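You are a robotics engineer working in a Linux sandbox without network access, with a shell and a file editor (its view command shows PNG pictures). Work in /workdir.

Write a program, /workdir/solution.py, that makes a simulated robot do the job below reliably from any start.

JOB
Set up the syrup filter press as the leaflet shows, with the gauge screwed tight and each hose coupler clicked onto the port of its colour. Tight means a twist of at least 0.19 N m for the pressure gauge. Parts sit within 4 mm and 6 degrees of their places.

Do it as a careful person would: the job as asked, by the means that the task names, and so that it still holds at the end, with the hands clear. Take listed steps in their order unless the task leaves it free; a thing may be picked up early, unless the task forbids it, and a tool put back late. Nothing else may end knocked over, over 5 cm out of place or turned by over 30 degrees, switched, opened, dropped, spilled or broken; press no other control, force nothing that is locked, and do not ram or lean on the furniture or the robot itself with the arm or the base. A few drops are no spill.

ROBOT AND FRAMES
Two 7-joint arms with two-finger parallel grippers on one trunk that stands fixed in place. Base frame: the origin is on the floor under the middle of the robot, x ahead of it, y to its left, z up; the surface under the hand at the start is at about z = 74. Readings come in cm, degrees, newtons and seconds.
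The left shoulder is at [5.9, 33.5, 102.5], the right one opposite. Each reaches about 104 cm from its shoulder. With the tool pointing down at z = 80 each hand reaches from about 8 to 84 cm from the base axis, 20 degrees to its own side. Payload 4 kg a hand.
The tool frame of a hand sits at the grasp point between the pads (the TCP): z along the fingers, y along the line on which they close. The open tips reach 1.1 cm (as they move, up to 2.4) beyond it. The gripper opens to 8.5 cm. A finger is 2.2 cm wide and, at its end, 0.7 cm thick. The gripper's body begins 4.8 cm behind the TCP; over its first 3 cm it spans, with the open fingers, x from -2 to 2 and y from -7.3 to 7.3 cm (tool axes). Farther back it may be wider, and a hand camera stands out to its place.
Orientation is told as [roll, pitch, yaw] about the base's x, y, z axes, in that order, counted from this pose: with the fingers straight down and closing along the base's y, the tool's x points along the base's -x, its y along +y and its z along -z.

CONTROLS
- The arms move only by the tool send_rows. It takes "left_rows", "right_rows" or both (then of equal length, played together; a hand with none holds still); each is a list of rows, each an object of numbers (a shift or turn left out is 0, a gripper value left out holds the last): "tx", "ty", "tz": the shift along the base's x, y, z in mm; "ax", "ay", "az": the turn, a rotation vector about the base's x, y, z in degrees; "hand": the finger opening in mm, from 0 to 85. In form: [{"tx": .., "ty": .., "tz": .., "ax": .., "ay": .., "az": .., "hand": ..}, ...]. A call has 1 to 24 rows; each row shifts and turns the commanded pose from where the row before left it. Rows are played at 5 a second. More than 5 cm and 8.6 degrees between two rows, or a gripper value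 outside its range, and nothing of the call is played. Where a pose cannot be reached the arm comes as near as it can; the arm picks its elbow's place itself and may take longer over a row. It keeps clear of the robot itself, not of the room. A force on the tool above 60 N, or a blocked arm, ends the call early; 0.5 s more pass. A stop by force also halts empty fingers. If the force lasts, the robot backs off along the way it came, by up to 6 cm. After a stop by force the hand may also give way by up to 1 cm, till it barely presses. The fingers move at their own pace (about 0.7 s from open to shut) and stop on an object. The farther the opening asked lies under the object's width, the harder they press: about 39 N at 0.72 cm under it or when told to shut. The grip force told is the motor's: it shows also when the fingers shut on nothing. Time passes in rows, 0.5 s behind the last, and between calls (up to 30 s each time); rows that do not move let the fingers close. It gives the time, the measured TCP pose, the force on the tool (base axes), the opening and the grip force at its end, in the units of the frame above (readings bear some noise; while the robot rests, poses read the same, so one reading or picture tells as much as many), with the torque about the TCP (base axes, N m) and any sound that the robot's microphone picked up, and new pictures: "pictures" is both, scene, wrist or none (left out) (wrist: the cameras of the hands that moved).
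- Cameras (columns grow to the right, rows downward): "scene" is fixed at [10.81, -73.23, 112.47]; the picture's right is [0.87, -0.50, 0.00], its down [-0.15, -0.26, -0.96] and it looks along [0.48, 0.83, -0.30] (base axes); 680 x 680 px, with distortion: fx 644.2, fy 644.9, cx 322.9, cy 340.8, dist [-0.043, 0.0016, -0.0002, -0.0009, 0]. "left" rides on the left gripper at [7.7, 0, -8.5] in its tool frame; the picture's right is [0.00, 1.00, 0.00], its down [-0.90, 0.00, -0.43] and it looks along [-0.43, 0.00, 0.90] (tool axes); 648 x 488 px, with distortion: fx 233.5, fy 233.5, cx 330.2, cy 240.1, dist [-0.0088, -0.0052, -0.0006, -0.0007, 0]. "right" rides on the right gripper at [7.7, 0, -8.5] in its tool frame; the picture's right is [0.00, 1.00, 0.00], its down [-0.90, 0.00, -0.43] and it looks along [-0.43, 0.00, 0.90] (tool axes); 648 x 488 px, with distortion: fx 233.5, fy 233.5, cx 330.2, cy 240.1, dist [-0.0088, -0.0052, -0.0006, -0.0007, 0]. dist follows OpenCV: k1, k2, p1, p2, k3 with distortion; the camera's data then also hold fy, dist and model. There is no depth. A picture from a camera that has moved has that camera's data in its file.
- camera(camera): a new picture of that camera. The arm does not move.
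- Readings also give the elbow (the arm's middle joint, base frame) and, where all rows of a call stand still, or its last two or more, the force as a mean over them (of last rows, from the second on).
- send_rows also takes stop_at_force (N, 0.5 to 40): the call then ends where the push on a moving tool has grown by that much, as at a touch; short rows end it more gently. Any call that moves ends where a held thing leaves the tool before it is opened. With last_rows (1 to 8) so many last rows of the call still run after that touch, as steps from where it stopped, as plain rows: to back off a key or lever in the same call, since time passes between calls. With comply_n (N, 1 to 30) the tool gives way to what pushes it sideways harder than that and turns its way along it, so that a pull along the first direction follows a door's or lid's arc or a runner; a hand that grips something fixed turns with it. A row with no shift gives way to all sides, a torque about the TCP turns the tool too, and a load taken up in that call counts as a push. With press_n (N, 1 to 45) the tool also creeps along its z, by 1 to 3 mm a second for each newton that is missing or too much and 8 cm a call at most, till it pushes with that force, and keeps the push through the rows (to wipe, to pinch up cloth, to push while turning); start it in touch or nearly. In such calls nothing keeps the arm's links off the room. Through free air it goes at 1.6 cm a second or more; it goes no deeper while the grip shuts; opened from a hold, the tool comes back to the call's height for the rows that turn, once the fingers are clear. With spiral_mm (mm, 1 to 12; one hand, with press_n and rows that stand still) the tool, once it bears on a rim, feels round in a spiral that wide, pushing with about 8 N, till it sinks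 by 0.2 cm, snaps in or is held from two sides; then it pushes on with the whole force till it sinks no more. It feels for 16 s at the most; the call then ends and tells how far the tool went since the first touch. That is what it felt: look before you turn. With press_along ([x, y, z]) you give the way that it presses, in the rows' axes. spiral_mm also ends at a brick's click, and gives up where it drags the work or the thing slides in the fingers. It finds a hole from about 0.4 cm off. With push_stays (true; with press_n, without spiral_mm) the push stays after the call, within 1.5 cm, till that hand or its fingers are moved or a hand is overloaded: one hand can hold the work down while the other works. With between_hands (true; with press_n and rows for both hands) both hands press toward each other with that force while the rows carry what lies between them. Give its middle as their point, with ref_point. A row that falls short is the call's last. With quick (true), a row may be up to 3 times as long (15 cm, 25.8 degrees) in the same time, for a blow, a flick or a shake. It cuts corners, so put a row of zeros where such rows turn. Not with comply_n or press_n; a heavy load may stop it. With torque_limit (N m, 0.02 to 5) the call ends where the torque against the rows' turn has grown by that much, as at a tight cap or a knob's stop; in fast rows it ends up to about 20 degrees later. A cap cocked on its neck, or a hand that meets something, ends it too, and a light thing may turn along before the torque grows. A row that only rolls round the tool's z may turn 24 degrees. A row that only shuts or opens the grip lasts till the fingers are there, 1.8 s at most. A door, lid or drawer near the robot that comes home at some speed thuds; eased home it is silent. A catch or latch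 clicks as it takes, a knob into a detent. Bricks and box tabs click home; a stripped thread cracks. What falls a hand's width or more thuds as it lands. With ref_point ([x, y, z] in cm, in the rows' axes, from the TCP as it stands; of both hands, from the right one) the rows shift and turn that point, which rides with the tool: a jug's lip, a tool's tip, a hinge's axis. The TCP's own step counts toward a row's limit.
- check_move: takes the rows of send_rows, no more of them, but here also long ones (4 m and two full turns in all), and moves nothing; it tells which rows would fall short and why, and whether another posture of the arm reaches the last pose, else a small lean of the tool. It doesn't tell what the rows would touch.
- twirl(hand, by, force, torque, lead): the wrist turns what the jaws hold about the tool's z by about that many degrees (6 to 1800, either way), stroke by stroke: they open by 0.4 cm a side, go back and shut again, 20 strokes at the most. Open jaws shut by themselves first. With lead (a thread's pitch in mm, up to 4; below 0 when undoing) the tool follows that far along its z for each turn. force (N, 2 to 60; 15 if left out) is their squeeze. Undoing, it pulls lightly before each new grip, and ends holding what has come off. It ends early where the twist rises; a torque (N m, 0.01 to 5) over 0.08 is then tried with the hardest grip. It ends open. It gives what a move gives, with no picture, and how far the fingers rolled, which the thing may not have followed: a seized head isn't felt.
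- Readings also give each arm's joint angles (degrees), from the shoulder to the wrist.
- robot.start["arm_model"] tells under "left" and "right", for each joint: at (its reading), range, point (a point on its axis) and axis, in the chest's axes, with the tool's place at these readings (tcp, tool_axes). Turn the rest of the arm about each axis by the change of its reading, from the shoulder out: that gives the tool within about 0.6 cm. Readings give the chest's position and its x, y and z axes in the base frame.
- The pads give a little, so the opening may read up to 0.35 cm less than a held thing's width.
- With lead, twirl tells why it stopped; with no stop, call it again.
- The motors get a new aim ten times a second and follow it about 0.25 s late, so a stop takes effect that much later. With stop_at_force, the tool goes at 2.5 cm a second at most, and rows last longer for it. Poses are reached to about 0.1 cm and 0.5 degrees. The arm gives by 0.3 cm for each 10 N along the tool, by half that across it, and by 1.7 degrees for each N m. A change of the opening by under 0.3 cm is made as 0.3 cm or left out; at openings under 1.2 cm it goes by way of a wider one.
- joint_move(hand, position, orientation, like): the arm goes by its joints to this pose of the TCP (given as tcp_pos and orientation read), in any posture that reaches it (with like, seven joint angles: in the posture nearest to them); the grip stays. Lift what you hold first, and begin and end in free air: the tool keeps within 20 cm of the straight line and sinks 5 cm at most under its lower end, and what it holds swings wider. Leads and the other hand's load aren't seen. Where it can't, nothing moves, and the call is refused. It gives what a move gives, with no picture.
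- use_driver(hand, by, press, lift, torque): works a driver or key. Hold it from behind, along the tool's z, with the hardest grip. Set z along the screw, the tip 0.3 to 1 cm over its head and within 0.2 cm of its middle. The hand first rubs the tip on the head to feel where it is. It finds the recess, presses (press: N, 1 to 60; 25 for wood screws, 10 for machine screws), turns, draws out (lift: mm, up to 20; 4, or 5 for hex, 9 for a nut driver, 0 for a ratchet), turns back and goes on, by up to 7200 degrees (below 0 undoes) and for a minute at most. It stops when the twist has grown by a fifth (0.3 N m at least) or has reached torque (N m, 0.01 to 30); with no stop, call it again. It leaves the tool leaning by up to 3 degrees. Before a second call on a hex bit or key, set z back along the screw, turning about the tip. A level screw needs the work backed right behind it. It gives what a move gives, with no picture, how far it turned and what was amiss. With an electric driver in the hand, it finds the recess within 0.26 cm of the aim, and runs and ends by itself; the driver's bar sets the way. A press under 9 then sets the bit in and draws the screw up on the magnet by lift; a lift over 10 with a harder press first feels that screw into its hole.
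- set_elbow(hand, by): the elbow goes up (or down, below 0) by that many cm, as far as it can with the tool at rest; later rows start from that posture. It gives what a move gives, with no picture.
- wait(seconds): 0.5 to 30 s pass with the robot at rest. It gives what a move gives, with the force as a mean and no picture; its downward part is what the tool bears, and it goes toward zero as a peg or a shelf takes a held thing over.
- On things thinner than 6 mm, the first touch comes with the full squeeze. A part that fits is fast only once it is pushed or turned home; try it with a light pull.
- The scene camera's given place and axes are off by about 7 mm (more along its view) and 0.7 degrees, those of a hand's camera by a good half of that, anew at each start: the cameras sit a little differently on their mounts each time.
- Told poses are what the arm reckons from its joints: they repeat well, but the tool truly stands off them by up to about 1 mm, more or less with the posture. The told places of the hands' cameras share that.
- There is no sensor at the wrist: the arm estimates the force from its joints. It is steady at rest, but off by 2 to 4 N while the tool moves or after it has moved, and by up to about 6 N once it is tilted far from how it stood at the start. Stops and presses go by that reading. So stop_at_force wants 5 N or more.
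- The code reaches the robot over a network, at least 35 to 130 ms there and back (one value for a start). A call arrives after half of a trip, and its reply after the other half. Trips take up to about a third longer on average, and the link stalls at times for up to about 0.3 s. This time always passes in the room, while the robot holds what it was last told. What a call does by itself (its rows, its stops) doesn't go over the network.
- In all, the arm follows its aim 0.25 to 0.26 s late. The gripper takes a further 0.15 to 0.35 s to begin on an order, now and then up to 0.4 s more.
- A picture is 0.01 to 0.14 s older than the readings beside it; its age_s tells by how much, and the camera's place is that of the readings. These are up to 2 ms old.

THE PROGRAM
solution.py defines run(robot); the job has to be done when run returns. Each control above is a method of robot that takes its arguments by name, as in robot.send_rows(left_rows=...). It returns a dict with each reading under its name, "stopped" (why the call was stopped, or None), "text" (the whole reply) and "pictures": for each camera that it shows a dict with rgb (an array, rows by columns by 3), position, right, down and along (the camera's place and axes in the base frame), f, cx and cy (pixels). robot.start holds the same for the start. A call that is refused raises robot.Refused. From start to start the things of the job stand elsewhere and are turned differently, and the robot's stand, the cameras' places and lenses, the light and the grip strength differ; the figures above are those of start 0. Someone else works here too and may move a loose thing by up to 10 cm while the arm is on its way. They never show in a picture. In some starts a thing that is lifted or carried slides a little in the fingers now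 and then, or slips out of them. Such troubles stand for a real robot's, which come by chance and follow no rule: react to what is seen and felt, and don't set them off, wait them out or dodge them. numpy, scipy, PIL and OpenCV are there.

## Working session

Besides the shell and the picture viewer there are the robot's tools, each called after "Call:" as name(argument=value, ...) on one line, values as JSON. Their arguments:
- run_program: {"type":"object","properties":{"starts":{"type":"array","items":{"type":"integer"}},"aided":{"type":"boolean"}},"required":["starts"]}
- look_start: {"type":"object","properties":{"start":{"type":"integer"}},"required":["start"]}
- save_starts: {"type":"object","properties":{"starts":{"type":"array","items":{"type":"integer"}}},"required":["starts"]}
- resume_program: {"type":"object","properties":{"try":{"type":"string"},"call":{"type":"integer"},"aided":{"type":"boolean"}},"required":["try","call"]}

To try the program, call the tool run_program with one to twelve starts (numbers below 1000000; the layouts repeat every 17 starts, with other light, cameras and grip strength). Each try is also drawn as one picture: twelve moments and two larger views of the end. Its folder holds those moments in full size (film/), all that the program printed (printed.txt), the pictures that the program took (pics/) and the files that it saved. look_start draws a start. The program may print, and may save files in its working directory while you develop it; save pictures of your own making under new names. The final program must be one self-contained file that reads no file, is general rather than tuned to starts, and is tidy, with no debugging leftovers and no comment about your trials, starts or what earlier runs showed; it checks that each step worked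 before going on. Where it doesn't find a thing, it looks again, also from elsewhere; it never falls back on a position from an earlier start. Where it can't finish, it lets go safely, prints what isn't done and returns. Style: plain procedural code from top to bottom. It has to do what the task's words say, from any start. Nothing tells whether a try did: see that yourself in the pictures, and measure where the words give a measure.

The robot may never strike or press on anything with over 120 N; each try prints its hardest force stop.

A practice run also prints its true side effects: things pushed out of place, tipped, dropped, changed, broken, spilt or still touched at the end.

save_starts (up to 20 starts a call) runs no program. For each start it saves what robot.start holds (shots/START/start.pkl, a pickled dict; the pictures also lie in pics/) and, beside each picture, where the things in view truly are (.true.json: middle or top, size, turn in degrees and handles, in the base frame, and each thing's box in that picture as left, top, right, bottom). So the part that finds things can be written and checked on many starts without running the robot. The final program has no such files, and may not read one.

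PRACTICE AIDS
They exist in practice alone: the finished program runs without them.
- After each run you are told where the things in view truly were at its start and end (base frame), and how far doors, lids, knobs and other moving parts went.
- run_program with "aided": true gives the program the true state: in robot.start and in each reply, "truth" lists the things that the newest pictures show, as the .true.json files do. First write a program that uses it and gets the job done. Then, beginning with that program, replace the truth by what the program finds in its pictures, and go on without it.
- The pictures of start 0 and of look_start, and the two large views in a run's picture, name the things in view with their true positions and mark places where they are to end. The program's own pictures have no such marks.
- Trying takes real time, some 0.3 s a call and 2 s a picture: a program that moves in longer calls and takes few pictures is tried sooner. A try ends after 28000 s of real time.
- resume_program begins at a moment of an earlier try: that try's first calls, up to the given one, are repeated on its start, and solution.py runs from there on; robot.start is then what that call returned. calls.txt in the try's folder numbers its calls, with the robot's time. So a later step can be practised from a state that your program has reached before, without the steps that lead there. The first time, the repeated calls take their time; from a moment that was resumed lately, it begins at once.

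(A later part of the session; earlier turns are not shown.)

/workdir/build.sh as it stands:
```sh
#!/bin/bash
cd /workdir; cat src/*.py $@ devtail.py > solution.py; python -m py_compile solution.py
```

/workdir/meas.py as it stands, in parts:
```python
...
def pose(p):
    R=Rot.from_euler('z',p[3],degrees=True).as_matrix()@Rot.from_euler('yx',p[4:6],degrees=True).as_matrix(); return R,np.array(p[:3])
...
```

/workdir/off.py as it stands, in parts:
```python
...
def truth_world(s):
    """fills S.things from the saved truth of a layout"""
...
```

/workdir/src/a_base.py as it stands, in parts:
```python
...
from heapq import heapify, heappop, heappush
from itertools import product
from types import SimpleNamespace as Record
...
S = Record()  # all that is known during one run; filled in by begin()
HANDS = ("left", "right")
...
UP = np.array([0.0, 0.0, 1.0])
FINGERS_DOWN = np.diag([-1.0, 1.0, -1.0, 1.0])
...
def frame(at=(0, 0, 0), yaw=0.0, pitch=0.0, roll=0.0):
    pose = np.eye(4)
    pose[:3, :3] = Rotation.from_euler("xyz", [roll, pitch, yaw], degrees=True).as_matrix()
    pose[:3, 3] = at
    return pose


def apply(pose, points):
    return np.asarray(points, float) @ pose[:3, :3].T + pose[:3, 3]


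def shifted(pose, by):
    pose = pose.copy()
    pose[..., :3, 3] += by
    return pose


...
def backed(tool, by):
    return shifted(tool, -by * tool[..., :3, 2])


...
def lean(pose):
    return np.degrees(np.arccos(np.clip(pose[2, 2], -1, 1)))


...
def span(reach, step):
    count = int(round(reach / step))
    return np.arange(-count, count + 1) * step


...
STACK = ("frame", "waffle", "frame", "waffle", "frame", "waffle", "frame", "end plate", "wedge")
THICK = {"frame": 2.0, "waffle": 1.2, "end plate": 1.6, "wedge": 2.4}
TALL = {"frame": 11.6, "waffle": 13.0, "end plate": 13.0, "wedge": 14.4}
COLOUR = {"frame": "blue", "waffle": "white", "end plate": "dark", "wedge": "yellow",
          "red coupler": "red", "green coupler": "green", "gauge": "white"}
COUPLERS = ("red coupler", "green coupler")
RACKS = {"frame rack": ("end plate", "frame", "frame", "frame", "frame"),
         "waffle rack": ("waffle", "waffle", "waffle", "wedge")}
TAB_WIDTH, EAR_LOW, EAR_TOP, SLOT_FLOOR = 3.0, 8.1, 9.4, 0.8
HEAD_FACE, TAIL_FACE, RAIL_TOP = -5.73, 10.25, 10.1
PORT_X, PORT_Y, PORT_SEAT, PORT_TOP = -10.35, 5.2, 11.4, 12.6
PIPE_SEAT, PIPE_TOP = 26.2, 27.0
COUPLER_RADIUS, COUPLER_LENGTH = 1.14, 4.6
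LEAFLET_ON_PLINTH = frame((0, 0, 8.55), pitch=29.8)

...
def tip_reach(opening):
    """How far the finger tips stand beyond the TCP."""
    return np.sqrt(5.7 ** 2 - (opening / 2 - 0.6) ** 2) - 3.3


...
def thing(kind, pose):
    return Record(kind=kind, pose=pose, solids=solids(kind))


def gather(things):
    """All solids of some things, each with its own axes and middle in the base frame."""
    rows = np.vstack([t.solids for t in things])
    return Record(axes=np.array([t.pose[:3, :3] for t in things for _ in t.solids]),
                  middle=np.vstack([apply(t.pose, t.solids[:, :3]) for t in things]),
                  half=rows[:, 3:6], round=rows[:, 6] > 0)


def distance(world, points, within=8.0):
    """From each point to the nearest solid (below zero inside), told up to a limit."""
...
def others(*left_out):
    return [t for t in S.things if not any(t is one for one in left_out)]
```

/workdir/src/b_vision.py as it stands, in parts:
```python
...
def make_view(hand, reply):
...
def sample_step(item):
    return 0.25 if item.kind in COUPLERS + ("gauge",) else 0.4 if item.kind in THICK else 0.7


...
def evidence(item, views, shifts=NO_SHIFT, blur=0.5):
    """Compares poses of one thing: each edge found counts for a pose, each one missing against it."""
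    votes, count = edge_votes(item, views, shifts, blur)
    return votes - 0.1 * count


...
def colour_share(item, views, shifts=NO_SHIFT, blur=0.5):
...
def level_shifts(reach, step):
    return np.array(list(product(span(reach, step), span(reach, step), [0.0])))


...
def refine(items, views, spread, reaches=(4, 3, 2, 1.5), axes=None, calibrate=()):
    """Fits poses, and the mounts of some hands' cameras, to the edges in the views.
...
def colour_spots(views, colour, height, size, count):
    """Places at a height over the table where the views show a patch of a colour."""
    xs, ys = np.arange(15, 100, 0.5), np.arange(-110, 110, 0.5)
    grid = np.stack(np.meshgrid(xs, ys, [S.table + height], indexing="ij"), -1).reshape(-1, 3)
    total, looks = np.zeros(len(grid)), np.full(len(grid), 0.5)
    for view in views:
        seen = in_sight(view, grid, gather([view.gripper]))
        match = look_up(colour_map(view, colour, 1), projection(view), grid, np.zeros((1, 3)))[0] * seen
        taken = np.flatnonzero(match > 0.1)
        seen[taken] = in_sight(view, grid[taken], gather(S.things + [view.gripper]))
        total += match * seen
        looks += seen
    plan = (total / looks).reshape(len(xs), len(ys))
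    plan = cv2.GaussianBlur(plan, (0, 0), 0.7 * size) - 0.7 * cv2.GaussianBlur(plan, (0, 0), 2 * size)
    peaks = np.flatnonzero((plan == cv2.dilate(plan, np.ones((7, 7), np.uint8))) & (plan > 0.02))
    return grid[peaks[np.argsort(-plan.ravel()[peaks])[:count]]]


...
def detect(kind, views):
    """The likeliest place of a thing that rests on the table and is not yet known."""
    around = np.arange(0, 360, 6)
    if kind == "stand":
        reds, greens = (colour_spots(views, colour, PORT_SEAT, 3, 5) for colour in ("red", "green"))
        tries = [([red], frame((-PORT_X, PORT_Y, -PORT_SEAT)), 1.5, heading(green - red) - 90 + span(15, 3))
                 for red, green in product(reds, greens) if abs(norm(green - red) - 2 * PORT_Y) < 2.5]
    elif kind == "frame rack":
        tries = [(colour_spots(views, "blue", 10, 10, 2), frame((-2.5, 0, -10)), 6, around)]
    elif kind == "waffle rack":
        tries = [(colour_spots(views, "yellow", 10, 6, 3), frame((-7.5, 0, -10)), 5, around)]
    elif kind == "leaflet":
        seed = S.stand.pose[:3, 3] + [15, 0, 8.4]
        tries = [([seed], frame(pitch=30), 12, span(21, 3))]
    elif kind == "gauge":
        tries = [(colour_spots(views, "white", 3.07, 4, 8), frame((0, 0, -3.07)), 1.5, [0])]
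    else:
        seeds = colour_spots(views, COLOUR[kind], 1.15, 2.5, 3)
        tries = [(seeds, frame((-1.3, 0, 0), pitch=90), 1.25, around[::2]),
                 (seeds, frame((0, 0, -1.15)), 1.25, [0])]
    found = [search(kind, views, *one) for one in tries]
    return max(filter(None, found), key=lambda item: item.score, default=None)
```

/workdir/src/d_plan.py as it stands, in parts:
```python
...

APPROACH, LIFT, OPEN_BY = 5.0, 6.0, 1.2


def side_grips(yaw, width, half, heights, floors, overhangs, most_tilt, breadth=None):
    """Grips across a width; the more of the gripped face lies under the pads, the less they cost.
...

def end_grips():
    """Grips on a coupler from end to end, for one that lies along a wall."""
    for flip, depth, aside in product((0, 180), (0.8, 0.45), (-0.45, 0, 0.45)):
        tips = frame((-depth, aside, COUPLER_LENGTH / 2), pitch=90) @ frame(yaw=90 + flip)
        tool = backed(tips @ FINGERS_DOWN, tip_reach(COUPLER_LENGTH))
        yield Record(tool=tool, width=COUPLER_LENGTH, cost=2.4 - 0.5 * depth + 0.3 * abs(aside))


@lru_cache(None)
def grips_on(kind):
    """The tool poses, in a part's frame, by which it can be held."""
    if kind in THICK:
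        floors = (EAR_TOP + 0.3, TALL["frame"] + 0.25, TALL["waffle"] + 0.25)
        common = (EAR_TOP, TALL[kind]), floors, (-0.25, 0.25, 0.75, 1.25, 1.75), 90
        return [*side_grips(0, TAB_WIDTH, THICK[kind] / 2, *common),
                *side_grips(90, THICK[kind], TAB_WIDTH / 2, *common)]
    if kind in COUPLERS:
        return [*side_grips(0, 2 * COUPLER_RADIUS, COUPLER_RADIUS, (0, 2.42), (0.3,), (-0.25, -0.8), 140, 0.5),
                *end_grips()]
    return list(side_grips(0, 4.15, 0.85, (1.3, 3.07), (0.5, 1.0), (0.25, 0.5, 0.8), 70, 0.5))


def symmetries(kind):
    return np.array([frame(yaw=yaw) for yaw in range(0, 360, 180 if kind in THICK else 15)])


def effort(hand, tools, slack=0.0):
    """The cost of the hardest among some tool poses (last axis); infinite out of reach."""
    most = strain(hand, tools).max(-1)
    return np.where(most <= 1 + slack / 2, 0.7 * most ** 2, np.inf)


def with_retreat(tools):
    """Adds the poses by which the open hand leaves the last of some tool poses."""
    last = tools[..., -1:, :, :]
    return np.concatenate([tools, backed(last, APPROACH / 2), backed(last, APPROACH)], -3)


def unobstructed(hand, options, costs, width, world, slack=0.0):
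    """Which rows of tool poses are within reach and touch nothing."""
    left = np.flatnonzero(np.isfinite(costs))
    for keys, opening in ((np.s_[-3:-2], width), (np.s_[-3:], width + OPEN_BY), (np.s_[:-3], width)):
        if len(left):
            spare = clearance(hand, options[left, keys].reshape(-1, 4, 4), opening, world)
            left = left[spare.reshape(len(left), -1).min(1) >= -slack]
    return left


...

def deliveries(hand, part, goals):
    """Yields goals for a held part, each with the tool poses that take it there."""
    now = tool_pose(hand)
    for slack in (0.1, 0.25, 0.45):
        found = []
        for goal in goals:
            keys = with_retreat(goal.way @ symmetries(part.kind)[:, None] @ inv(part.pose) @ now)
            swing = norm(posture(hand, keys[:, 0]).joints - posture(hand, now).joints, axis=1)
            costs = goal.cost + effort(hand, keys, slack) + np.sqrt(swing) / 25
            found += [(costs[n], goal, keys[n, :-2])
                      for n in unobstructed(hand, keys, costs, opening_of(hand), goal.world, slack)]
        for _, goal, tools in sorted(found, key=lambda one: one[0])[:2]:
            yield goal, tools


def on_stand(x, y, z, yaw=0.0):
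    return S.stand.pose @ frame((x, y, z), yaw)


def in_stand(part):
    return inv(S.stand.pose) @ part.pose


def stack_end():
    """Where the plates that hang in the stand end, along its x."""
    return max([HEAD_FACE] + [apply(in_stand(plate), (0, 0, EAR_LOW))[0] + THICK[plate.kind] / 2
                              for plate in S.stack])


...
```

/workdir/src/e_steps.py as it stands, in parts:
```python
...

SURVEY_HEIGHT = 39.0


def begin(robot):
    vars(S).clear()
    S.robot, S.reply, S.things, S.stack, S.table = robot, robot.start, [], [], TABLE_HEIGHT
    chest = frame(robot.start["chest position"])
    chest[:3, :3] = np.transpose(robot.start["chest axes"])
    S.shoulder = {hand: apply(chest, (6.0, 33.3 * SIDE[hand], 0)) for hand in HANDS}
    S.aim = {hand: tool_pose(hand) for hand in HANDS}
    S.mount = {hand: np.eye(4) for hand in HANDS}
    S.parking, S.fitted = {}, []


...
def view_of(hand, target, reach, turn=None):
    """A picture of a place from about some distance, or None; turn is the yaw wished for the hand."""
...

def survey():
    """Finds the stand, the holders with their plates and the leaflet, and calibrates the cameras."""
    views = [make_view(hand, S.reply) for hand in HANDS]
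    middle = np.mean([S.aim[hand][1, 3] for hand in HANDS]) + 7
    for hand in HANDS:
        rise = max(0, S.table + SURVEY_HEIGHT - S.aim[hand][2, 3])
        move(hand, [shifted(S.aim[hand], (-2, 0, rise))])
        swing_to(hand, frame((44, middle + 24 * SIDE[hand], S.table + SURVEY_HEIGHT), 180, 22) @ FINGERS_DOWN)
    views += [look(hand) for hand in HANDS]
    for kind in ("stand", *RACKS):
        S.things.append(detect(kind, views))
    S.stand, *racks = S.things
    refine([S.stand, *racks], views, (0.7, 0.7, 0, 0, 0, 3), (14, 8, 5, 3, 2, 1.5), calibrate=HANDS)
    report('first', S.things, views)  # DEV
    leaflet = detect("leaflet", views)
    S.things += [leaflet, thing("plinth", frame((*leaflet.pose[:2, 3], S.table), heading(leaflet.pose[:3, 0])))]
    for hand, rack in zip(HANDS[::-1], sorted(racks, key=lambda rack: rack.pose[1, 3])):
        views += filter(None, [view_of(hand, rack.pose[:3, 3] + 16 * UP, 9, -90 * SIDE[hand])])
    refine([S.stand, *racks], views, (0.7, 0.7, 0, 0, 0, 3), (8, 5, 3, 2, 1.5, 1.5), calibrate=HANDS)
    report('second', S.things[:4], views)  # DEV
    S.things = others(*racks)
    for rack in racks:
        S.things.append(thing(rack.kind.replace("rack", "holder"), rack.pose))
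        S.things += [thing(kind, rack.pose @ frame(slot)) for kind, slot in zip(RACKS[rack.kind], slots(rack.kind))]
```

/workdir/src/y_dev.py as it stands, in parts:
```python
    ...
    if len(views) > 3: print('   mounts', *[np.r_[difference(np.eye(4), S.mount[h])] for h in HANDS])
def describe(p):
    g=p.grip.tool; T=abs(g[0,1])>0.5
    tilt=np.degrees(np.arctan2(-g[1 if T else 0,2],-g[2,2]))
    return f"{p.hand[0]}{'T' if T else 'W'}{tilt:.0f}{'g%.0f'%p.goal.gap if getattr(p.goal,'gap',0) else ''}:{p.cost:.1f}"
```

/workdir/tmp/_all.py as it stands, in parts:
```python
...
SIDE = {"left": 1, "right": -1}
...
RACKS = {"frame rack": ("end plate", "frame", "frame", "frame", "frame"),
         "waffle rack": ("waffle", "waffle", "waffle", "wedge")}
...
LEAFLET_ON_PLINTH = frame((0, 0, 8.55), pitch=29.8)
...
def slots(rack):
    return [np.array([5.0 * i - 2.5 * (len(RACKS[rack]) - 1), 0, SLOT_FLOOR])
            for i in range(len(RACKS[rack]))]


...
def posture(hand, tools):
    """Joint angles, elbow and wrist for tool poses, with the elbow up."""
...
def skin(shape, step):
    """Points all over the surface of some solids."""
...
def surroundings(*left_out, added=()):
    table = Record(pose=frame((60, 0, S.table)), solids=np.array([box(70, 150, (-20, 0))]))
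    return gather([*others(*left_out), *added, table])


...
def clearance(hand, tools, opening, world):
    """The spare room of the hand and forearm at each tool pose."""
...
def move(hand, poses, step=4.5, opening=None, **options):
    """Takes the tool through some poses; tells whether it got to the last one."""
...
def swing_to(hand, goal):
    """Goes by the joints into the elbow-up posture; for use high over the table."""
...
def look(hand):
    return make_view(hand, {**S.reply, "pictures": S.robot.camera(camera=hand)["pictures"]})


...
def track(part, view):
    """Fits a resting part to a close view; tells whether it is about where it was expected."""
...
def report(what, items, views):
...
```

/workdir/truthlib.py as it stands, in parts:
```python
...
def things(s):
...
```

View /workdir/tmp/s.png

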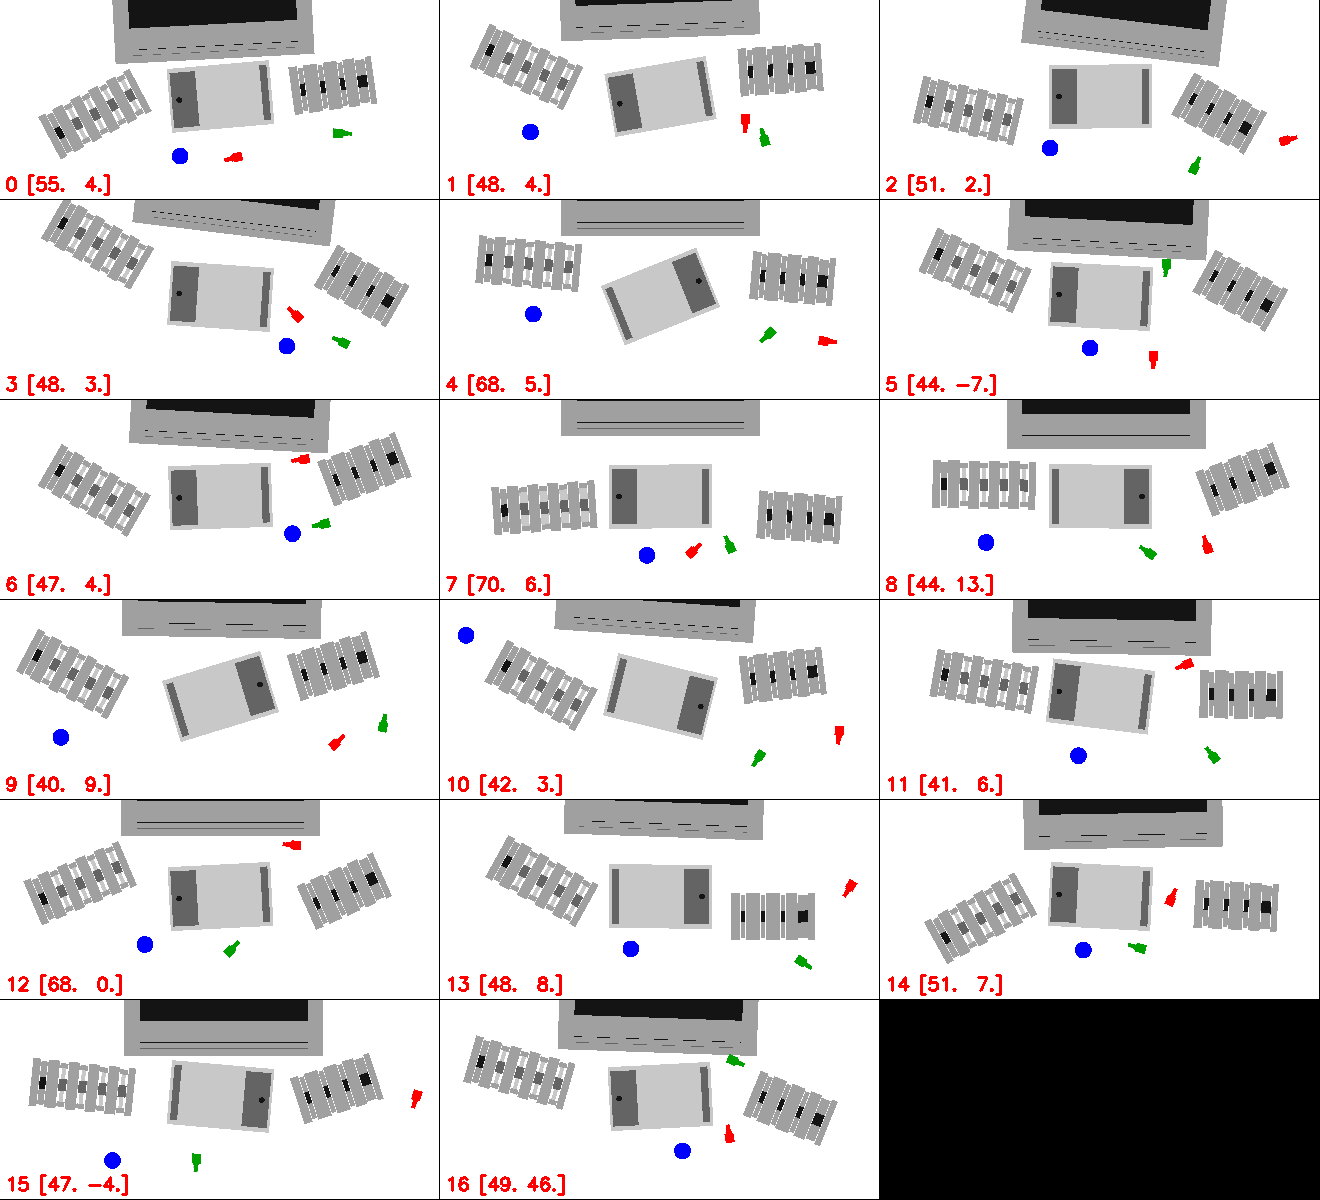

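```bash
cd /workdir && python - <<'E'
p='src/d_plan.py'; s=open(p).read()
a=s.index("def end_grips("); b=s.index("def symmetries(")
s=s[:a]+'''def end_grips():
    """Grips on a coupler from end to end, for one that lies along a wall."""
    for flip, depth, aside in product((0, 180), (0.8, 0.45), (-0.5, 0, 0.5)):
        tips = frame((-depth, aside, COUPLER_LENGTH / 2), pitch=90) @ frame(yaw=90 + flip)
        tool = backed(tips @ FINGERS_DOWN, tip_reach(COUPLER_LENGTH))
        yield Record(tool=tool, width=COUPLER_LENGTH, cost=3.0 - 0.5 * depth + 0.3 * abs(aside))


def barb_grips():
    """Grips on a coupler's thin end, for one with no room beside its body."""
    for flip, tilt, depth, along in product((0, 180), span(45, 15), (0.7, 0.35), (3.7, 4.2)):
        tips = frame((0, 0, along), pitch=90 + tilt) @ frame((0, 0, -depth), flip)
        tool = backed(tips @ FINGERS_DOWN, tip_reach(BARB_WIDTH))
        yield Record(tool=tool, width=BARB_WIDTH, cost=1.0 - 0.5 * depth + 0.3 * along + abs(tilt) / 200)


@lru_cache(None)
def grips_on(kind):
    """The tool poses, in a part's frame, by which it can be held."""
    if kind in THICK:
        floors = (EAR_TOP + 0.3, TALL["frame"] + 0.25, TALL["waffle"] + 0.25)
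        common = (EAR_TOP, TALL[kind]), floors, (-0.25, 0.25, 0.75, 1.25, 1.75), 90
        return [*side_grips(0, TAB_WIDTH, THICK[kind] / 2, *common),
                *side_grips(90, THICK[kind], TAB_WIDTH / 2, *common)]
    if kind in COUPLERS:
        return [*side_grips(0, 2 * COUPLER_RADIUS, COUPLER_RADIUS, (0, 2.42), (0.3,), (-0.25, -0.8), 140, 0.5),
                *barb_grips(), *end_grips()]
    return list(side_grips(0, GAUGE_WIDTH, 0.85, (1.2, 3.0), (0.5, 1.0), (0.25, 0.5, 0.8), 70, 0.5))


'''+s[b:]
a=s.index("def unobstructed("); b=s.index("def deliveries(")
s=s[:a]+'''def unobstructed(hand, options, costs, width, world, slack):
    """Which rows of tool poses are within reach and, but for some slack, touch nothing."""
    left = np.flatnonzero(np.isfinite(costs))
    for keys, opening in ((np.s_[-3:-2], width), (np.s_[-3:], width + OPEN_BY - slack), (np.s_[:-3], width)):
        if len(left):
            spare = clearance(hand, options[left, keys].reshape(-1, 4, 4), opening, world)
            left = left[spare.reshape(len(left), -1).min(1) >= -slack]
    return left


def plans(part, goals, most=20.0):
    """Yields ways to take a part and set it at one of the goals, the cheapest first, up to a cost."""
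    world, turns, grips = surroundings(part), symmetries(part.kind), grips_on(part.kind)
    tools = np.array([grip.tool for grip in grips])[:, None, None]
    taking = np.array([shifted(part.pose, LIFT * UP), part.pose])
    keys = [with_retreat(way @ turns[:, None] @ tools) for way in [taking] + [goal.way for goal in goals]]
    efforts = {hand: [effort(hand, options) for options in keys] for hand in HANDS}
    queue = [(grip.cost + goal.cost + efforts[hand][0][g].min() + efforts[hand][n][g].min(), hand, g, n, 0, ())
             for hand, (g, grip), (n, goal) in product(HANDS, enumerate(grips), enumerate(goals, 1))]

    @lru_cache(None)
    def free(hand, g, n, slack):
        return unobstructed(hand, keys[n][g], efforts[hand][n][g], grips[g].width,
                            goals[n - 1].world if n else world, slack)

    heapify(queue)
    while queue and queue[0][0] < most:
        cost, hand, g, n, slack, checked = heappop(queue)
        grip, goal = grips[g], goals[n - 1]
        if checked:
            yield Record(hand=hand, tool=turns[checked[0]] @ grip.tool, width=grip.width,
                         opening=grip.width + OPEN_BY - slack, goal=goal, cost=cost)
        elif len(free(hand, g, 0, slack)) == 0:
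            if slack < 0.4:
                heappush(queue, (cost + 1.2, hand, g, n, slack + 0.15, ()))
        elif len(free(hand, g, n, 0)):
            firsts, lasts = free(hand, g, 0, slack), free(hand, g, n, 0)
            swing = (posture(hand, keys[0][g][firsts, 0]).joints[:, None]
                     - posture(hand, keys[n][g][lasts, 0]).joints)
            total = efforts[hand][0][g][firsts, None] + efforts[hand][n][g][lasts] + norm(swing, axis=2) / 1000
            first, _ = np.unravel_index(total.argmin(), total.shape)
            heappush(queue, (grip.cost + goal.cost + 8 * slack + total.min(), hand, g, n, slack, (firsts[first],)))


def cheapest(part, goals, most):
    return next((plan.cost for plan in plans(part, goals, most)), np.inf)


'''+s[b:]
a=s.index("def stack_end(")
s=s[:a]+'''def along_rails(plate):
    return apply(in_stand(plate), (0, 0, EAR_LOW))[0]


def stack_end():
    """Where the plates that hang in the stand end, along its x."""
    return max([HEAD_FACE] + [along_rails(plate) + THICK[plate.kind] / 2 for plate in S.stack])


def stack_place(index):
    """Where the middle of a plate of the closed stack belongs, along the stand's x."""
    return HEAD_FACE + sum(THICK[kind] + 0.01 for kind in STACK[:index]) + THICK[STACK[index]] / 2


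def pushed_stack(face):
    """The plates in the stand as they will be when pushed as far as a face."""
    pushed = []
    for plate in S.stack[::-1]:
        excess = max(along_rails(plate) + THICK[plate.kind] / 2 - face, 0)
        pushed.insert(0, thing(plate.kind, shifted(plate.pose, -excess * S.stand.pose[:3, 0])))
        face -= THICK[plate.kind]
    return pushed


def plate_goal(part, gap):
    """Down behind the stack and along the rails: home, or short of it by a gap, to be gripped anew."""
    half = THICK[part.kind] / 2
    end = stack_end() + gap + half if gap else stack_place(len(S.stack))
    entry = end if gap else min(stack_end() + half + 0.7, (stack_end() + TAIL_FACE) / 2)
    top = PLATE_SEAT + max([EAR_TOP] + [TALL[plate.kind] for plate in S.stack]) + 0.8
    corners = (entry, top), (entry, PLATE_SEAT + 0.25), (end, PLATE_SEAT + 0.25), (end, PLATE_SEAT)
    cost = 0 if not gap else 1.0 + 0.1 * gap if end + half + 0.5 < TAIL_FACE else np.inf
    return Record(way=np.array([on_stand(x, 0, z) for x, z in corners]), cost=cost,
                  world=surroundings(part, *S.stack, added=pushed_stack(end - half)))


def port_pose(kind, height):
    return on_stand(PORT_X, PORT_Y if COLOUR[kind] == "green" else -PORT_Y, height)


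def goals_for(part):
    """Where a part belongs: each goal has the part's way in, a cost, and what is in the way."""
    if part.kind in THICK:
        return [plate_goal(part, gap) for gap in (0, 2.2, 4.0)]
    if part.kind in COUPLERS:
        way = [port_pose(part.kind, PORT_TOP + 2), port_pose(part.kind, PORT_SEAT)]
    else:
        way = [on_stand(PORT_X, 0, z, yaw) for z, yaw in
               ((PIPE_TOP + 2, 0), (PIPE_SEAT, -30), (PIPE_SEAT, 30), (PIPE_SEAT, 0))]
    return [Record(way=np.array(way), cost=0, world=surroundings(part))]


def free_spots(part, count):
    """Roomy places on the table, all between things that were seen to rest on it."""
    resting = [apply(t.pose, skin(t.solids, 30)) for t in S.things if t.pose[2, 3] < S.table + 4]
    S.ground = cv2.convexHull(np.vstack([S.ground, *[p[:, :2] for p in resting]]).astype(np.float32))[:, 0]
    spots = S.stand.pose[:3, 3] + level_shifts(40, 1)
    spots = spots[[cv2.pointPolygonTest(S.ground, spot[:2], True) > 0 for spot in spots]]
    merit = distance(gather(others(part)), spots + 3 * UP, 9.0) - 0.04 * norm(spots - S.stand.pose[:3, 3], axis=1)
    for _ in range(count):
        best = spots[merit.argmax()]
        merit[norm(spots - best, axis=1) < 10] = -np.inf
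        yield best


def layovers(part):
    """Goals on the table from which a part can be gripped anew and brought to its place."""
    found, present = [], part.pose
    for spot in free_spots(part, 4):
        for yaw in range(0, 360, 30):
            part.pose = frame(spot + COUPLER_RADIUS * UP, yaw) @ frame((-2, 0, 0), pitch=90)
            onward = cheapest(part, goals_for(part), DIRECT - 0.2)
            if np.isfinite(onward):
                way = np.array([shifted(part.pose, 4 * UP), shifted(part.pose, 0.1 * UP)])
                found.append(Record(way=way, cost=onward, world=surroundings(part)))
        part.pose = present
        if len(found) > 2:
            break
    return sorted(found, key=lambda goal: goal.cost)[:5]
'''
s=s.replace("APPROACH, LIFT, OPEN_BY = 5.0, 6.0, 1.2\n","APPROACH, LIFT, OPEN_BY = 5.0, 6.0, 1.2\nDIRECT = 2.0  # a way that costs more is worse than laying the part down and gripping it anew\n")
open(p,'w').write(s)
p='src/a_base.py'; s=open(p).read()
s=s.replace("COUPLER_RADIUS, COUPLER_LENGTH = 1.14, 4.6\n","COUPLER_RADIUS, COUPLER_LENGTH, BARB_WIDTH, GAUGE_WIDTH = 1.14, 4.6, 1.15, 4.15\n")
s=s.replace("HEAD_FACE, TAIL_FACE, RAIL_TOP = -5.73, 10.25, 10.1\n","HEAD_FACE, TAIL_FACE, RAIL_TOP = -5.73, 10.25, 10.1\nPLATE_SEAT = RAIL_TOP - EAR_LOW\n")
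s=s.replace('COUPLERS = ("red coupler", "green coupler")\n','COUPLERS = ("red coupler", "green coupler")\nFITTINGS = (*COUPLERS, "gauge")\n')
s=s.replace("from itertools import product","from itertools import islice, product")
open(p,'w').write(s)
p='src/b_vision.py'; s=open(p).read()
s=s.replace('COUPLERS + ("gauge",)','FITTINGS')
open(p,'w').write(s)
p='src/e_steps.py'; s=open(p).read()
s=s.replace("S.parking, S.fitted = {}, []","S.parking, S.fitted, S.ground = {}, [], np.zeros((0, 2))")
open(p,'w').write(s)
p='src/y_dev.py'; s=open(p).read()
s=s[:s.index("def describe")]+'''def describe(p):
    g = p.tool; tilt = (180 - lean(g)) * np.sign(g[2, 0] + 1e-6)
    return f"{p.hand[0]}{p.width:.1f}/{tilt:.0f}{'g' if p.goal.cost else ''}{'s%.2f' % (p.width + OPEN_BY - p.opening) if p.width + OPEN_BY - p.opening > .01 else ''}:{p.cost:.1f}"
'''
open(p,'w').write(s)
E
cat > t_plan.py <<'E'
from off import *
for s in map(int,sys.argv[1:]):
    truth_world(s); out=[]; t0=time.time()
    for k in STACK:
        part=min([t for t in others(*S.stack) if t.kind==k],key=lambda t:norm(t.pose[:3,3]-S.stand.pose[:3,3]))
        p=next(plans(part,goals_for(part)),None); d=describe(p) if p else 'NONE'
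        if p and p.goal.cost:
            part.pose=p.goal.way[-1]; p=next(plans(part,goals_for(part)[:1]),None); d+='>'+(describe(p) if p else 'NONE')
        part.pose=goals_for(part)[0].way[-1]
        S.stack.append(part)
        if not p or p.cost>1 or '>' in d: out.append(f'{len(S.stack)}={d}')
    out.append('|')
    for part in [t for t in S.things if t.kind in COUPLERS]:
        for part.kind in COUPLERS:
            p=next(plans(part,goals_for(part),DIRECT),None); t1=time.time()
            if not p: G=layovers(part); p=next(plans(part,G),None); out.append(f'[{len(G)} {time.time()-t1:.0f}s]')
            out.append(describe(p) if p else 'NONE')
    out.append('|')
    for part in [t for t in S.things if t.kind=='gauge']:
        p=next(plans(part,goals_for(part)),None); out.append(describe(p) if p else 'NONE')
    print(s,*out,round(time.time()-t0),flush=True)
E
(./py t_plan.py 4 7 12 0 1 2 3 5 6 > tmp/a.txt &  ./py t_plan.py 8 9 10 11 13 14 15 16 > tmp/b.txt; wait); cat tmp/a.txt tmp/b.txt
```

```text
4 1=l2.0/30:1.3 2=r1.2/20:1.2 3=l3.0/20:1.5 4=r1.2/20g:2.0>l3.0/10:1.1 5=l3.0/20:1.4 6=r1.2/20g:2.7>l3.0/10:0.9 7=l3.0/40:1.3 8=l3.0/-70:1.4 9=r2.4/30:1.6 | r2.3/80:1.1 r2.3/60:1.1 r2.3/80:1.0 r2.3/70:1.0 | l4.2/40:0.9 3
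7 1=r2.0/60:1.0 2=r3.0/50:1.6 3=l2.0/20g:2.1>r3.0/60:0.8 4=r3.0/50:1.6 5=l2.0/20g:2.1>r3.0/50:0.7 6=r3.0/40:1.7 7=l2.0/20g:2.3>r3.0/50:0.7 8=l3.0/30:1.2 | r2.3/90:1.2 l2.3/80:1.5 r2.3/90:1.4 [5 3s] l2.3/-90g:2.9 | l4.2/30:0.8 7
12 2=r1.2/20:1.3 3=l2.0/20g:2.1>r3.0/50:0.7 4=r3.0/50:1.7 5=l3.0/30g:2.3>r3.0/50:0.7 6=r3.0/70:1.2 7=l3.0/30g:2.3>r3.0/50:0.7 8=l3.0/30:1.1 | [5 5s] r2.3/110gs0.45:7.0 [5 4s] r2.3/110gs0.45:7.1 r2.3/-90:1.3 [5 2s] l2.3/100g:2.1 | l4.2/20:0.8 16
0 | r2.3/60:1.1 l2.3/60:1.6 r2.3/60:1.1 r2.3/50:1.1 | l4.2/10:0.8 3
1 | l2.3/-70:1.2 l2.3/-70:1.2 l2.3/-80:1.2 l2.3/-70:1.3 | r4.2/30:0.8 3
2 | r2.3/60:1.1 r2.3/50:1.1 r2.3/70:1.2 l2.3/80:1.4 | r4.2/20:0.8 3
3 | l2.3/-80:1.2 [5 2s] l2.3/-80g:2.5 l2.3/-70:1.1 l2.3/-70:1.2 | l4.2/10:0.7 5
5 | l2.3/-70:1.3 l2.3/-70:1.3 [5 11s] NONE [5 12s] NONE | l4.2/10:0.7 26
6 | [5 5s] l1.1/-90gs0.30:5.6 [5 5s] l1.1/-90gs0.30:5.6 l2.3/-80:1.3 l2.3/-80:1.2 | l4.2/10:0.7 13
8 | r2.3/50:1.1 l2.3/-60:1.2 [5 8s] r2.3/90g:2.3 l2.3/-80:1.8 | r4.2/30:0.8 12
9 | r2.3/50:1.2 r2.3/50:1.4 r2.3/50:1.2 r2.3/50:1.4 | l4.2/-20:0.9 3
10 | [5 4s] r2.3/90g:2.8 r2.3/-90:1.8 [5 6s] l2.3/80g:2.5 r2.3/-90:1.8 | l4.2/10:0.8 13
11 | [5 8s] l1.1/-90gs0.30:5.6 [5 8s] l1.1/-90gs0.30:5.5 l2.3/-70:1.2 r2.3/50:1.1 | r4.2/10:0.8 20
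13 | l2.3/-50:1.3 l2.3/-50:1.3 [5 2s] l2.3/110g:2.5 l2.3/80:1.8 | r4.2/10:0.7 5
14 | [5 4s] l4.6/90g:4.1 [5 4s] l4.6/90g:4.1 [5 3s] l2.3/110g:2.7 [5 3s] l2.3/110g:2.7 | r4.2/30:0.8 19
15 | [5 4s] r2.3/-90g:2.4 r2.3/-90:1.8 r2.3/-70:1.4 r2.3/-70:1.4 | r4.2/10:0.7 7
16 | l2.3/-90:1.8 l2.3/80:1.5 [5 5s] r1.1/-75gs0.45:6.8 [5 6s] r1.1/-75gs0.45:6.8 | l4.2/-40:0.9 14
```

```bash
cd /workdir && time ./py t_nook.py
```

```text
5 gaps {'stand': 2.0, 'plinth': 0.1, 'waffle holder': 7.2}
    body 0 -0.14 right 0 [-18.7 -11.8   0.    0.3   0.6]
    body 25 -0.27 right 0 [-18.3 -13.   -4.9   0.4   0. ]
    barb 0 0.15 right 0 [-19.6  -2.8   0.    0.3   0.6]
    barb 25 0.06 right 0 [-17.8  -4.8   7.3   0.3  -0.1]
    end 0 -1.6 left 0 [ -3.9 -60.    0.    0.3  -0.5]
    end 25 -1.78 left 180 [-12.6 -60.    4.3   0.3  -0.4]
6 gaps {'stand': 5.2, 'plinth': 0.4, 'waffle holder': 1.7}
    body 0 -0.58 left 180 [-37.5  -0.4   0.    0.3   0.2]
    body 25 -0.67 left 0 [-33.7   1.5  25.    0.3   0.6]
    barb 0 -0.04 left 180 [-29.   -0.5   0.    0.3  -0.2]
    barb 25 -0.16 left 180 [-30.8   9.5  17.    0.3   0.5]
    end 0 0.05 right 0 [-19.  -32.3   0.    0.4   0.2]
    end 25 -0.05 left 0 [-12.7 -30.6 -21.8   0.4   0.5]
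11 gaps {'stand': 5.0, 'plinth': 0.6, 'waffle holder': 1.8}
    body 0 -0.46 right 180 [-25.7 -11.9   0.    0.4   0.6]
    body 25 -0.32 left 180 [-14.6 -21.5  23.    0.3   0.6]
    barb 0 0.15 left 180 [-21.7   0.    0.    0.3   0.6]
    barb 25 0.06 left 180 [-21.8  -6.3 -12.7   0.3   0.3]
    end 0 -0.06 left 0 [-15.3 -50.3   0.    0.3   0.3]
    end 25 0.01 left 0 [ -5.7 -37.1  -2.3   0.4  -0.6]
12 gaps {'stand': 5.0, 'plinth': 1.1, 'waffle holder': 7.8}
    body 0 -0.25 right 180 [-28.1   0.5   0.    0.3  -0.4]
    body 25 -0.44 right 0 [-29.   -5.5 -24.7   0.4  -0.6]
    barb 0 -0.15 right 180 [-25.2   8.9   0.    0.4  -0.2]
    barb 25 -0.19 right 180 [-33.8  15.6  24.3   0.3  -0.6]
    end 0 0.42 right 0 [-24.6  -8.1   0.    0.4   0.4]
    end 25 0.41 right 0 [-17.1  -5.2 -14.3   0.4  -0.4]
16 gaps {'stand': 3.9, 'plinth': -0.3, 'waffle holder': 4.2}
    body 0 -0.89 left 0 [ 37.8 -20.3   0.    0.3   0.4]
    body 25 -0.97 right 180 [ 33.3 -18.2 -25.    0.3   0. ]
    barb 0 -0.09 right 180 [ 23.5 -11.6   0.    0.3   0.3]
    barb 25 -0.05 left 180 [  8.1 -26.7 -25.    0.3   0.4]
    end 0 -0.18 left 0 [ 13.6 -27.2   0.    0.4   0.6]
    end 25 -0.25 left 0 [ 13.  -20.5  10.2   0.5   0.4]
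real	0m50.660s
user	1m12.549s
sys	0m3.022s
```

View /workdir/tmp/s.png

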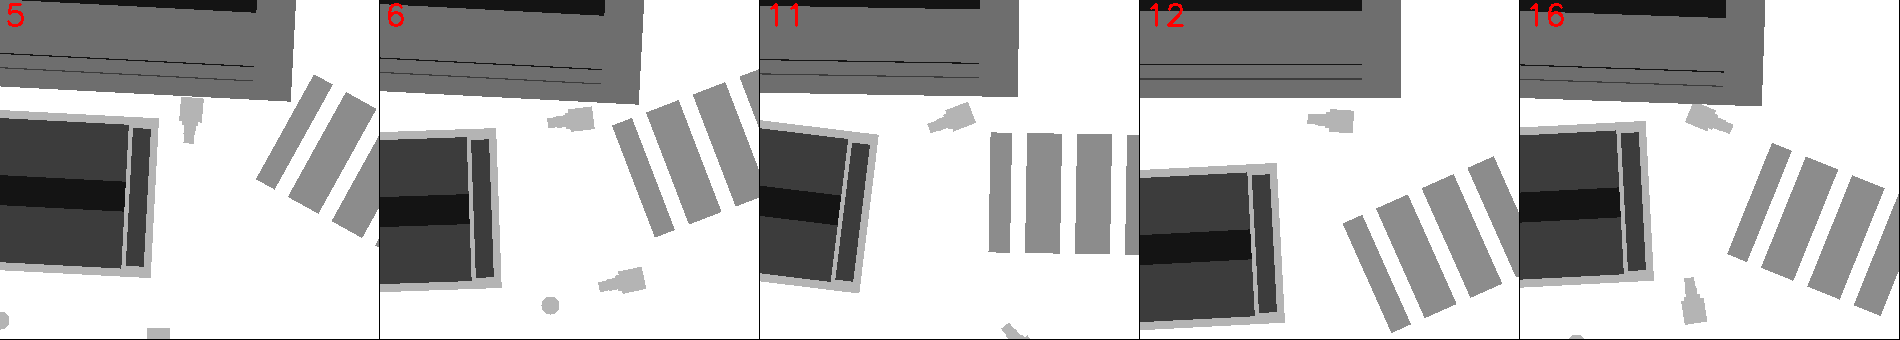

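```bash
cd /workdir && python - <<'E'
p='src/e_steps.py'; s=open(p).read()
a=s.index("def survey(")
s=s[:a]+'''def look_at(target, reach):
    """A picture of a place by the hand on its side, else by the other one; None if neither can."""
    for hand in sorted(HANDS, key=lambda hand: norm(S.shoulder[hand] - target) + 0.3 * norm(S.aim[hand][:3, 3] - target)):
        view = view_of(hand, target, reach)
        if view:
            return view
    return None


def fit_leaflet(views):
    """Fits the leaflet together with the plinth that it stands on."""
    pair, shifts = [t for t in S.things if t.kind in ("leaflet", "plinth")], level_shifts(2.5, 0.25)
    best = shifts[sum(evidence(item, views, shifts, 1.0) for item in pair).argmax()]
    for item in pair:
        item.pose = shifted(item.pose, best)
    refine(pair, views, (0.4, 0.4, 0, 0, 0, 1.5), (3, 2, 1.5))


def survey():
    """Finds the stand, the holders with their plates and the leaflet, and calibrates the cameras."""
    views = [make_view(hand, S.reply) for hand in HANDS]
    middle = np.mean([S.aim[hand][1, 3] for hand in HANDS]) + 7
    for hand in HANDS:
        rise = max(0, S.table + SURVEY_HEIGHT - S.aim[hand][2, 3])
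        move(hand, [shifted(S.aim[hand], (-2, 0, rise))])
        swing_to(hand, frame((44, middle + 24 * SIDE[hand], S.table + SURVEY_HEIGHT), 180, 26) @ FINGERS_DOWN)
    views += [look(hand) for hand in HANDS]
    for kind in ("stand", *RACKS):
        S.things.append(detect(kind, views))
    S.stand, *racks = S.things
    refine([S.stand, *racks], views, (0.7, 0.7, 0, 0, 0, 3), (14, 8, 5, 3, 2, 1.5), calibrate=HANDS)
    report('first', S.things, views)  # DEV
    leaflet = detect("leaflet", views)
    S.things += [leaflet, thing("plinth", leaflet.pose @ inv(LEAFLET_ON_PLINTH))]
    for hand, rack in zip(HANDS[::-1], sorted(racks, key=lambda rack: rack.pose[1, 3])):
        views += filter(None, [view_of(hand, rack.pose[:3, 3] + 16 * UP, 9, -90 * SIDE[hand])])
    refine([S.stand, *racks], views, (0.7, 0.7, 0, 0, 0, 3), (8, 5, 3, 2, 1.5, 1.5), calibrate=HANDS)
    fit_leaflet(views)
    report('second', S.things, views)  # DEV
    S.things = others(*racks)
    for rack in racks:
        S.things.append(thing(rack.kind.replace("rack", "holder"), rack.pose))
        S.things += [thing(kind, rack.pose @ frame(slot)) for kind, slot in zip(RACKS[rack.kind], slots(rack.kind))]
    for kind in FITTINGS:
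        part = detect(kind, views)
        report('glimpse', [part] if part else [], views)  # DEV
        if part and part.score > LIKELY:
            S.things.append(part)


def overviews(near):
    """Yields pictures of the table: about a place first, then from all round the stand."""
    places = [S.stand.pose[:3, 3] + (ahead, aside, 0) for ahead, aside in product((-12, 8), (0, -20, 20, -42, 42))]
    for place in sorted([near, *places], key=lambda place: norm(place - near)):
        yield from filter(None, [look_at(np.r_[place[:2], S.table + 8], 20)])


def find(kind):
    """Looks for a loose part afresh and confirms it from close by; returns it, or None."""
    known = [t for t in others(*S.stack, *S.fitted) if t.kind == kind]
    S.things, views = others(*known), []
    for view in overviews((known or [S.stand])[0].pose[:3, 3]):
        views.append(view)
        part = detect(kind, views)
        report('found', [part] if part else [], views)  # DEV
        if part and part.score > LIKELY:
            views += filter(None, [look_at(apply(part.pose, 2 * UP), 10)])
            if track(part, views[-1]) and colour_share(part, views[-2:])[0] > 0.3:
                S.things.append(part)
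                return part
    return None
'''
s=s.replace("SURVEY_HEIGHT = 39.0\n","SURVEY_HEIGHT = 39.0\nLIKELY = 0.2\n")
open(p,'w').write(s)
p='src/b_vision.py'; s=open(p).read()
s=s.replace('''        seed = S.stand.pose[:3, 3] + [15, 0, 8.4]
        tries = [([seed], frame(pitch=30), 12, span(21, 3))]''','''        tries = [([S.stand.pose[:3, 3] + [15, 0, 0]], LEAFLET_ON_PLINTH, 12, span(21, 3))]''')
s=s.replace('''    xs, ys = np.arange(15, 100, 0.5), np.arange(-110, 110, 0.5)
''','''    (x, y), (deep, wide) = (S.stand.pose[:2, 3], (32, 68)) if S.stand else ((58, 0), (42, 110))
    xs, ys = x + span(deep, 0.5), y + span(wide, 0.5)
''')
open(p,'w').write(s)
p='src/e_steps.py'; s=open(p).read()
s=s.replace("S.parking, S.fitted, S.ground = {}, [], np.zeros((0, 2))","S.stand, S.parking, S.fitted, S.ground = None, {}, [], np.zeros((0, 2))")
open(p,'w').write(s)
E
cat > tmp/exp.py <<'E'
def run(robot):
    begin(robot); survey()
    for kind in FITTINGS:
        part = find(kind)
        if part and part.pose[0, 3] > S.stand.pose[0, 3] + 4:
            for turn in (90, -90): view_of('right', apply(part.pose, 2 * UP), 14, turn)
E
./build.sh tmp/exp.py
```

```text
(no output)
```

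Call:
run_program(starts=[5,16,12], aided=true)

```text
start 5: the program ran to its end; ended at 117 s after 53 calls; force stops 0; side effects: none; picture: runs/013_start5/film.png
truly, at the start (base frame, cm): filter press stand middle [44.5, -6.6, 87.5], turned -93.0 degrees; filter frame middle [53.1, 29.4, 80.6], turned -114.0 degrees; waffle plate middle [49.6, -35.0, 81.3], turned -119.0 degrees; filter frame middle [51.0, 24.8, 80.6], turned -114.0 degrees; waffle plate middle [47.1, -39.3, 81.3], turned -119.0 degrees; filter frame middle [49.0, 20.2, 80.6], turned -114.0 degrees; waffle plate middle [44.7, -43.7, 81.3], turned -119.0 degrees; filter frame middle [47.0, 15.6, 80.6], turned -114.0 degrees; end plate middle [55.1, 33.9, 81.3], turned -114.0 degrees; closing wedge middle [42.3, -48.1, 82.0], turned -119.0 degrees; pressure gauge middle [31.6, -4.0, 75.5], turned 140.0 degrees; hose coupler middle [28.6, -19.8, 75.1], turned 180.0 degrees; hose coupler middle [51.6, -23.0, 75.1], turned 175.0 degrees; slotted holder middle [45.9, -41.5, 76.5], turned -119.0 degrees; press leaflet middle [65.1, -8.7, 95.3], turned -93.0 degrees; slotted holder middle [51.0, 24.8, 76.5], turned -114.0 degrees
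truly, at the end (base frame, cm): filter press stand middle [44.5, -6.6, 87.5], turned -93.0 degrees; filter frame middle [53.1, 29.4, 80.6], turned -114.0 degrees; waffle plate middle [49.6, -35.0, 81.3], turned -119.0 degrees; filter frame middle [51.0, 24.8, 80.6], turned -114.0 degrees; waffle plate middle [47.1, -39.3, 81.3], turned -119.0 degrees; filter frame middle [49.0, 20.2, 80.6], turned -114.0 degrees; waffle plate middle [44.7, -43.7, 81.3], turned -119.0 degrees; filter frame middle [47.0, 15.6, 80.6], turned -114.0 degrees; end plate middle [55.1, 33.9, 81.3], turned -114.0 degrees; closing wedge middle [42.3, -48.1, 82.0], turned -119.0 degrees; pressure gauge middle [31.6, -4.0, 75.5], turned 140.0 degrees; hose coupler middle [28.6, -19.8, 75.1], turned 180.0 degrees; hose coupler middle [51.6, -23.0, 75.1], turned 175.0 degrees; press leaflet middle [65.1, -8.7, 95.3], turned -93.0 degrees; slotted holder middle [51.0, 24.8, 76.5], turned -114.0 degrees; slotted holder middle [45.9, -41.5, 76.5], turned -119.0 degrees

start 16: the program ran to its end; ended at 105 s after 45 calls; force stops 0; side effects: none; picture: runs/013_start16/film.png
truly, at the start (base frame, cm): filter press stand middle [49.0, 45.7, 87.5], turned -87.0 degrees; filter frame middle [56.3, 85.8, 80.6], turned -106.0 degrees; waffle plate middle [48.8, 20.3, 81.3], turned -112.0 degrees; filter frame middle [54.9, 81.0, 80.6], turned -106.0 degrees; waffle plate middle [46.9, 15.6, 81.3], turned -112.0 degrees; filter frame middle [53.6, 76.2, 80.6], turned -106.0 degrees; waffle plate middle [45.1, 11.0, 81.3], turned -112.0 degrees; filter frame middle [52.2, 71.4, 80.6], turned -106.0 degrees; end plate middle [57.7, 90.6, 81.3], turned -106.0 degrees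; closing wedge middle [43.2, 6.3, 82.0], turned -112.0 degrees; pressure gauge middle [35.4, 40.2, 75.5], turned 42.0 degrees; hose coupler middle [39.7, 28.6, 75.1], turned 9.0 degrees; hose coupler middle [57.7, 26.8, 75.1], turned -113.0 degrees; press leaflet middle [70.3, 46.2, 95.3], turned -92.0 degrees; slotted holder middle [46.0, 13.3, 76.5], turned -112.0 degrees; slotted holder middle [54.9, 81.0, 76.5], turned -106.0 degrees
truly, at the end (base frame, cm): filter press stand middle [49.0, 45.7, 87.5], turned -87.0 degrees; filter frame middle [56.3, 85.8, 80.6], turned -106.0 degrees; waffle plate middle [48.8, 20.3, 81.3], turned -112.0 degrees; filter frame middle [54.9, 81.0, 80.6], turned -106.0 degrees; waffle plate middle [46.9, 15.6, 81.3], turned -112.0 degrees; filter frame middle [53.6, 76.2, 80.6], turned -106.0 degrees; waffle plate middle [45.1, 11.0, 81.3], turned -112.0 degrees; filter frame middle [52.2, 71.4, 80.6], turned -106.0 degrees; end plate middle [57.7, 90.6, 81.3], turned -106.0 degrees; closing wedge middle [43.2, 6.3, 82.0], turned -112.0 degrees; pressure gauge middle [35.4, 40.2, 75.5], turned 42.0 degrees; hose coupler middle [39.7, 28.6, 75.1], turned 9.0 degrees; slotted holder middle [46.0, 13.3, 76.5], turned -112.0 degrees; press leaflet middle [70.3, 46.2, 95.3], turned -92.0 degrees

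start 12: the program ran to its end; ended at 108 s after 47 calls; force stops 0; side effects: none; picture: runs/013_start12/film.png
truly, at the start (base frame, cm): filter press stand middle [67.9, 0.5, 87.5], turned -87.0 degrees; filter frame middle [69.2, 40.2, 80.6], turned -67.0 degrees; waffle plate middle [66.3, -23.5, 81.3], turned -66.0 degrees; filter frame middle [71.2, 35.6, 80.6], turned -67.0 degrees; waffle plate middle [68.3, -28.1, 81.3], turned -66.0 degrees; filter frame middle [73.2, 31.0, 80.6], turned -67.0 degrees; waffle plate middle [70.3, -32.7, 81.3], turned -66.0 degrees; filter frame middle [75.1, 26.4, 80.6], turned -67.0 degrees; end plate middle [67.3, 44.8, 81.3], turned -67.0 degrees; closing wedge middle [72.3, -37.3, 82.0], turned -66.0 degrees; pressure gauge middle [55.9, 19.4, 75.5], turned 122.0 degrees; hose coupler middle [80.8, -17.3, 75.1], turned 86.0 degrees; hose coupler middle [55.0, -2.5, 75.1], turned -44.0 degrees; slotted holder middle [69.3, -30.4, 76.5], turned -66.0 degrees
truly, at the end (base frame, cm): filter press stand middle [67.9, 0.5, 87.5], turned -87.0 degrees; filter frame middle [69.2, 40.2, 80.6], turned -67.0 degrees; waffle plate middle [66.3, -23.5, 81.3], turned -66.0 degrees; filter frame middle [71.2, 35.6, 80.6], turned -67.0 degrees; waffle plate middle [68.3, -28.1, 81.3], turned -66.0 degrees; filter frame middle [73.2, 31.0, 80.6], turned -67.0 degrees; waffle plate middle [70.3, -32.7, 81.3], turned -66.0 degrees; filter frame middle [75.1, 26.4, 80.6], turned -67.0 degrees; end plate middle [67.3, 44.8, 81.3], turned -67.0 degrees; closing wedge middle [72.3, -37.3, 82.0], turned -66.0 degrees; pressure gauge middle [55.9, 19.4, 75.5], turned 122.0 degrees; hose coupler middle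 [80.8, -17.3, 75.1], turned 86.0 degrees; hose coupler middle [55.0, -2.5, 75.1], turned -44.0 degrees; slotted holder middle [71.2, 35.6, 76.5], turned -67.0 degrees; press leaflet middle [92.0, -0.7, 95.3], turned -86.0 degrees
```

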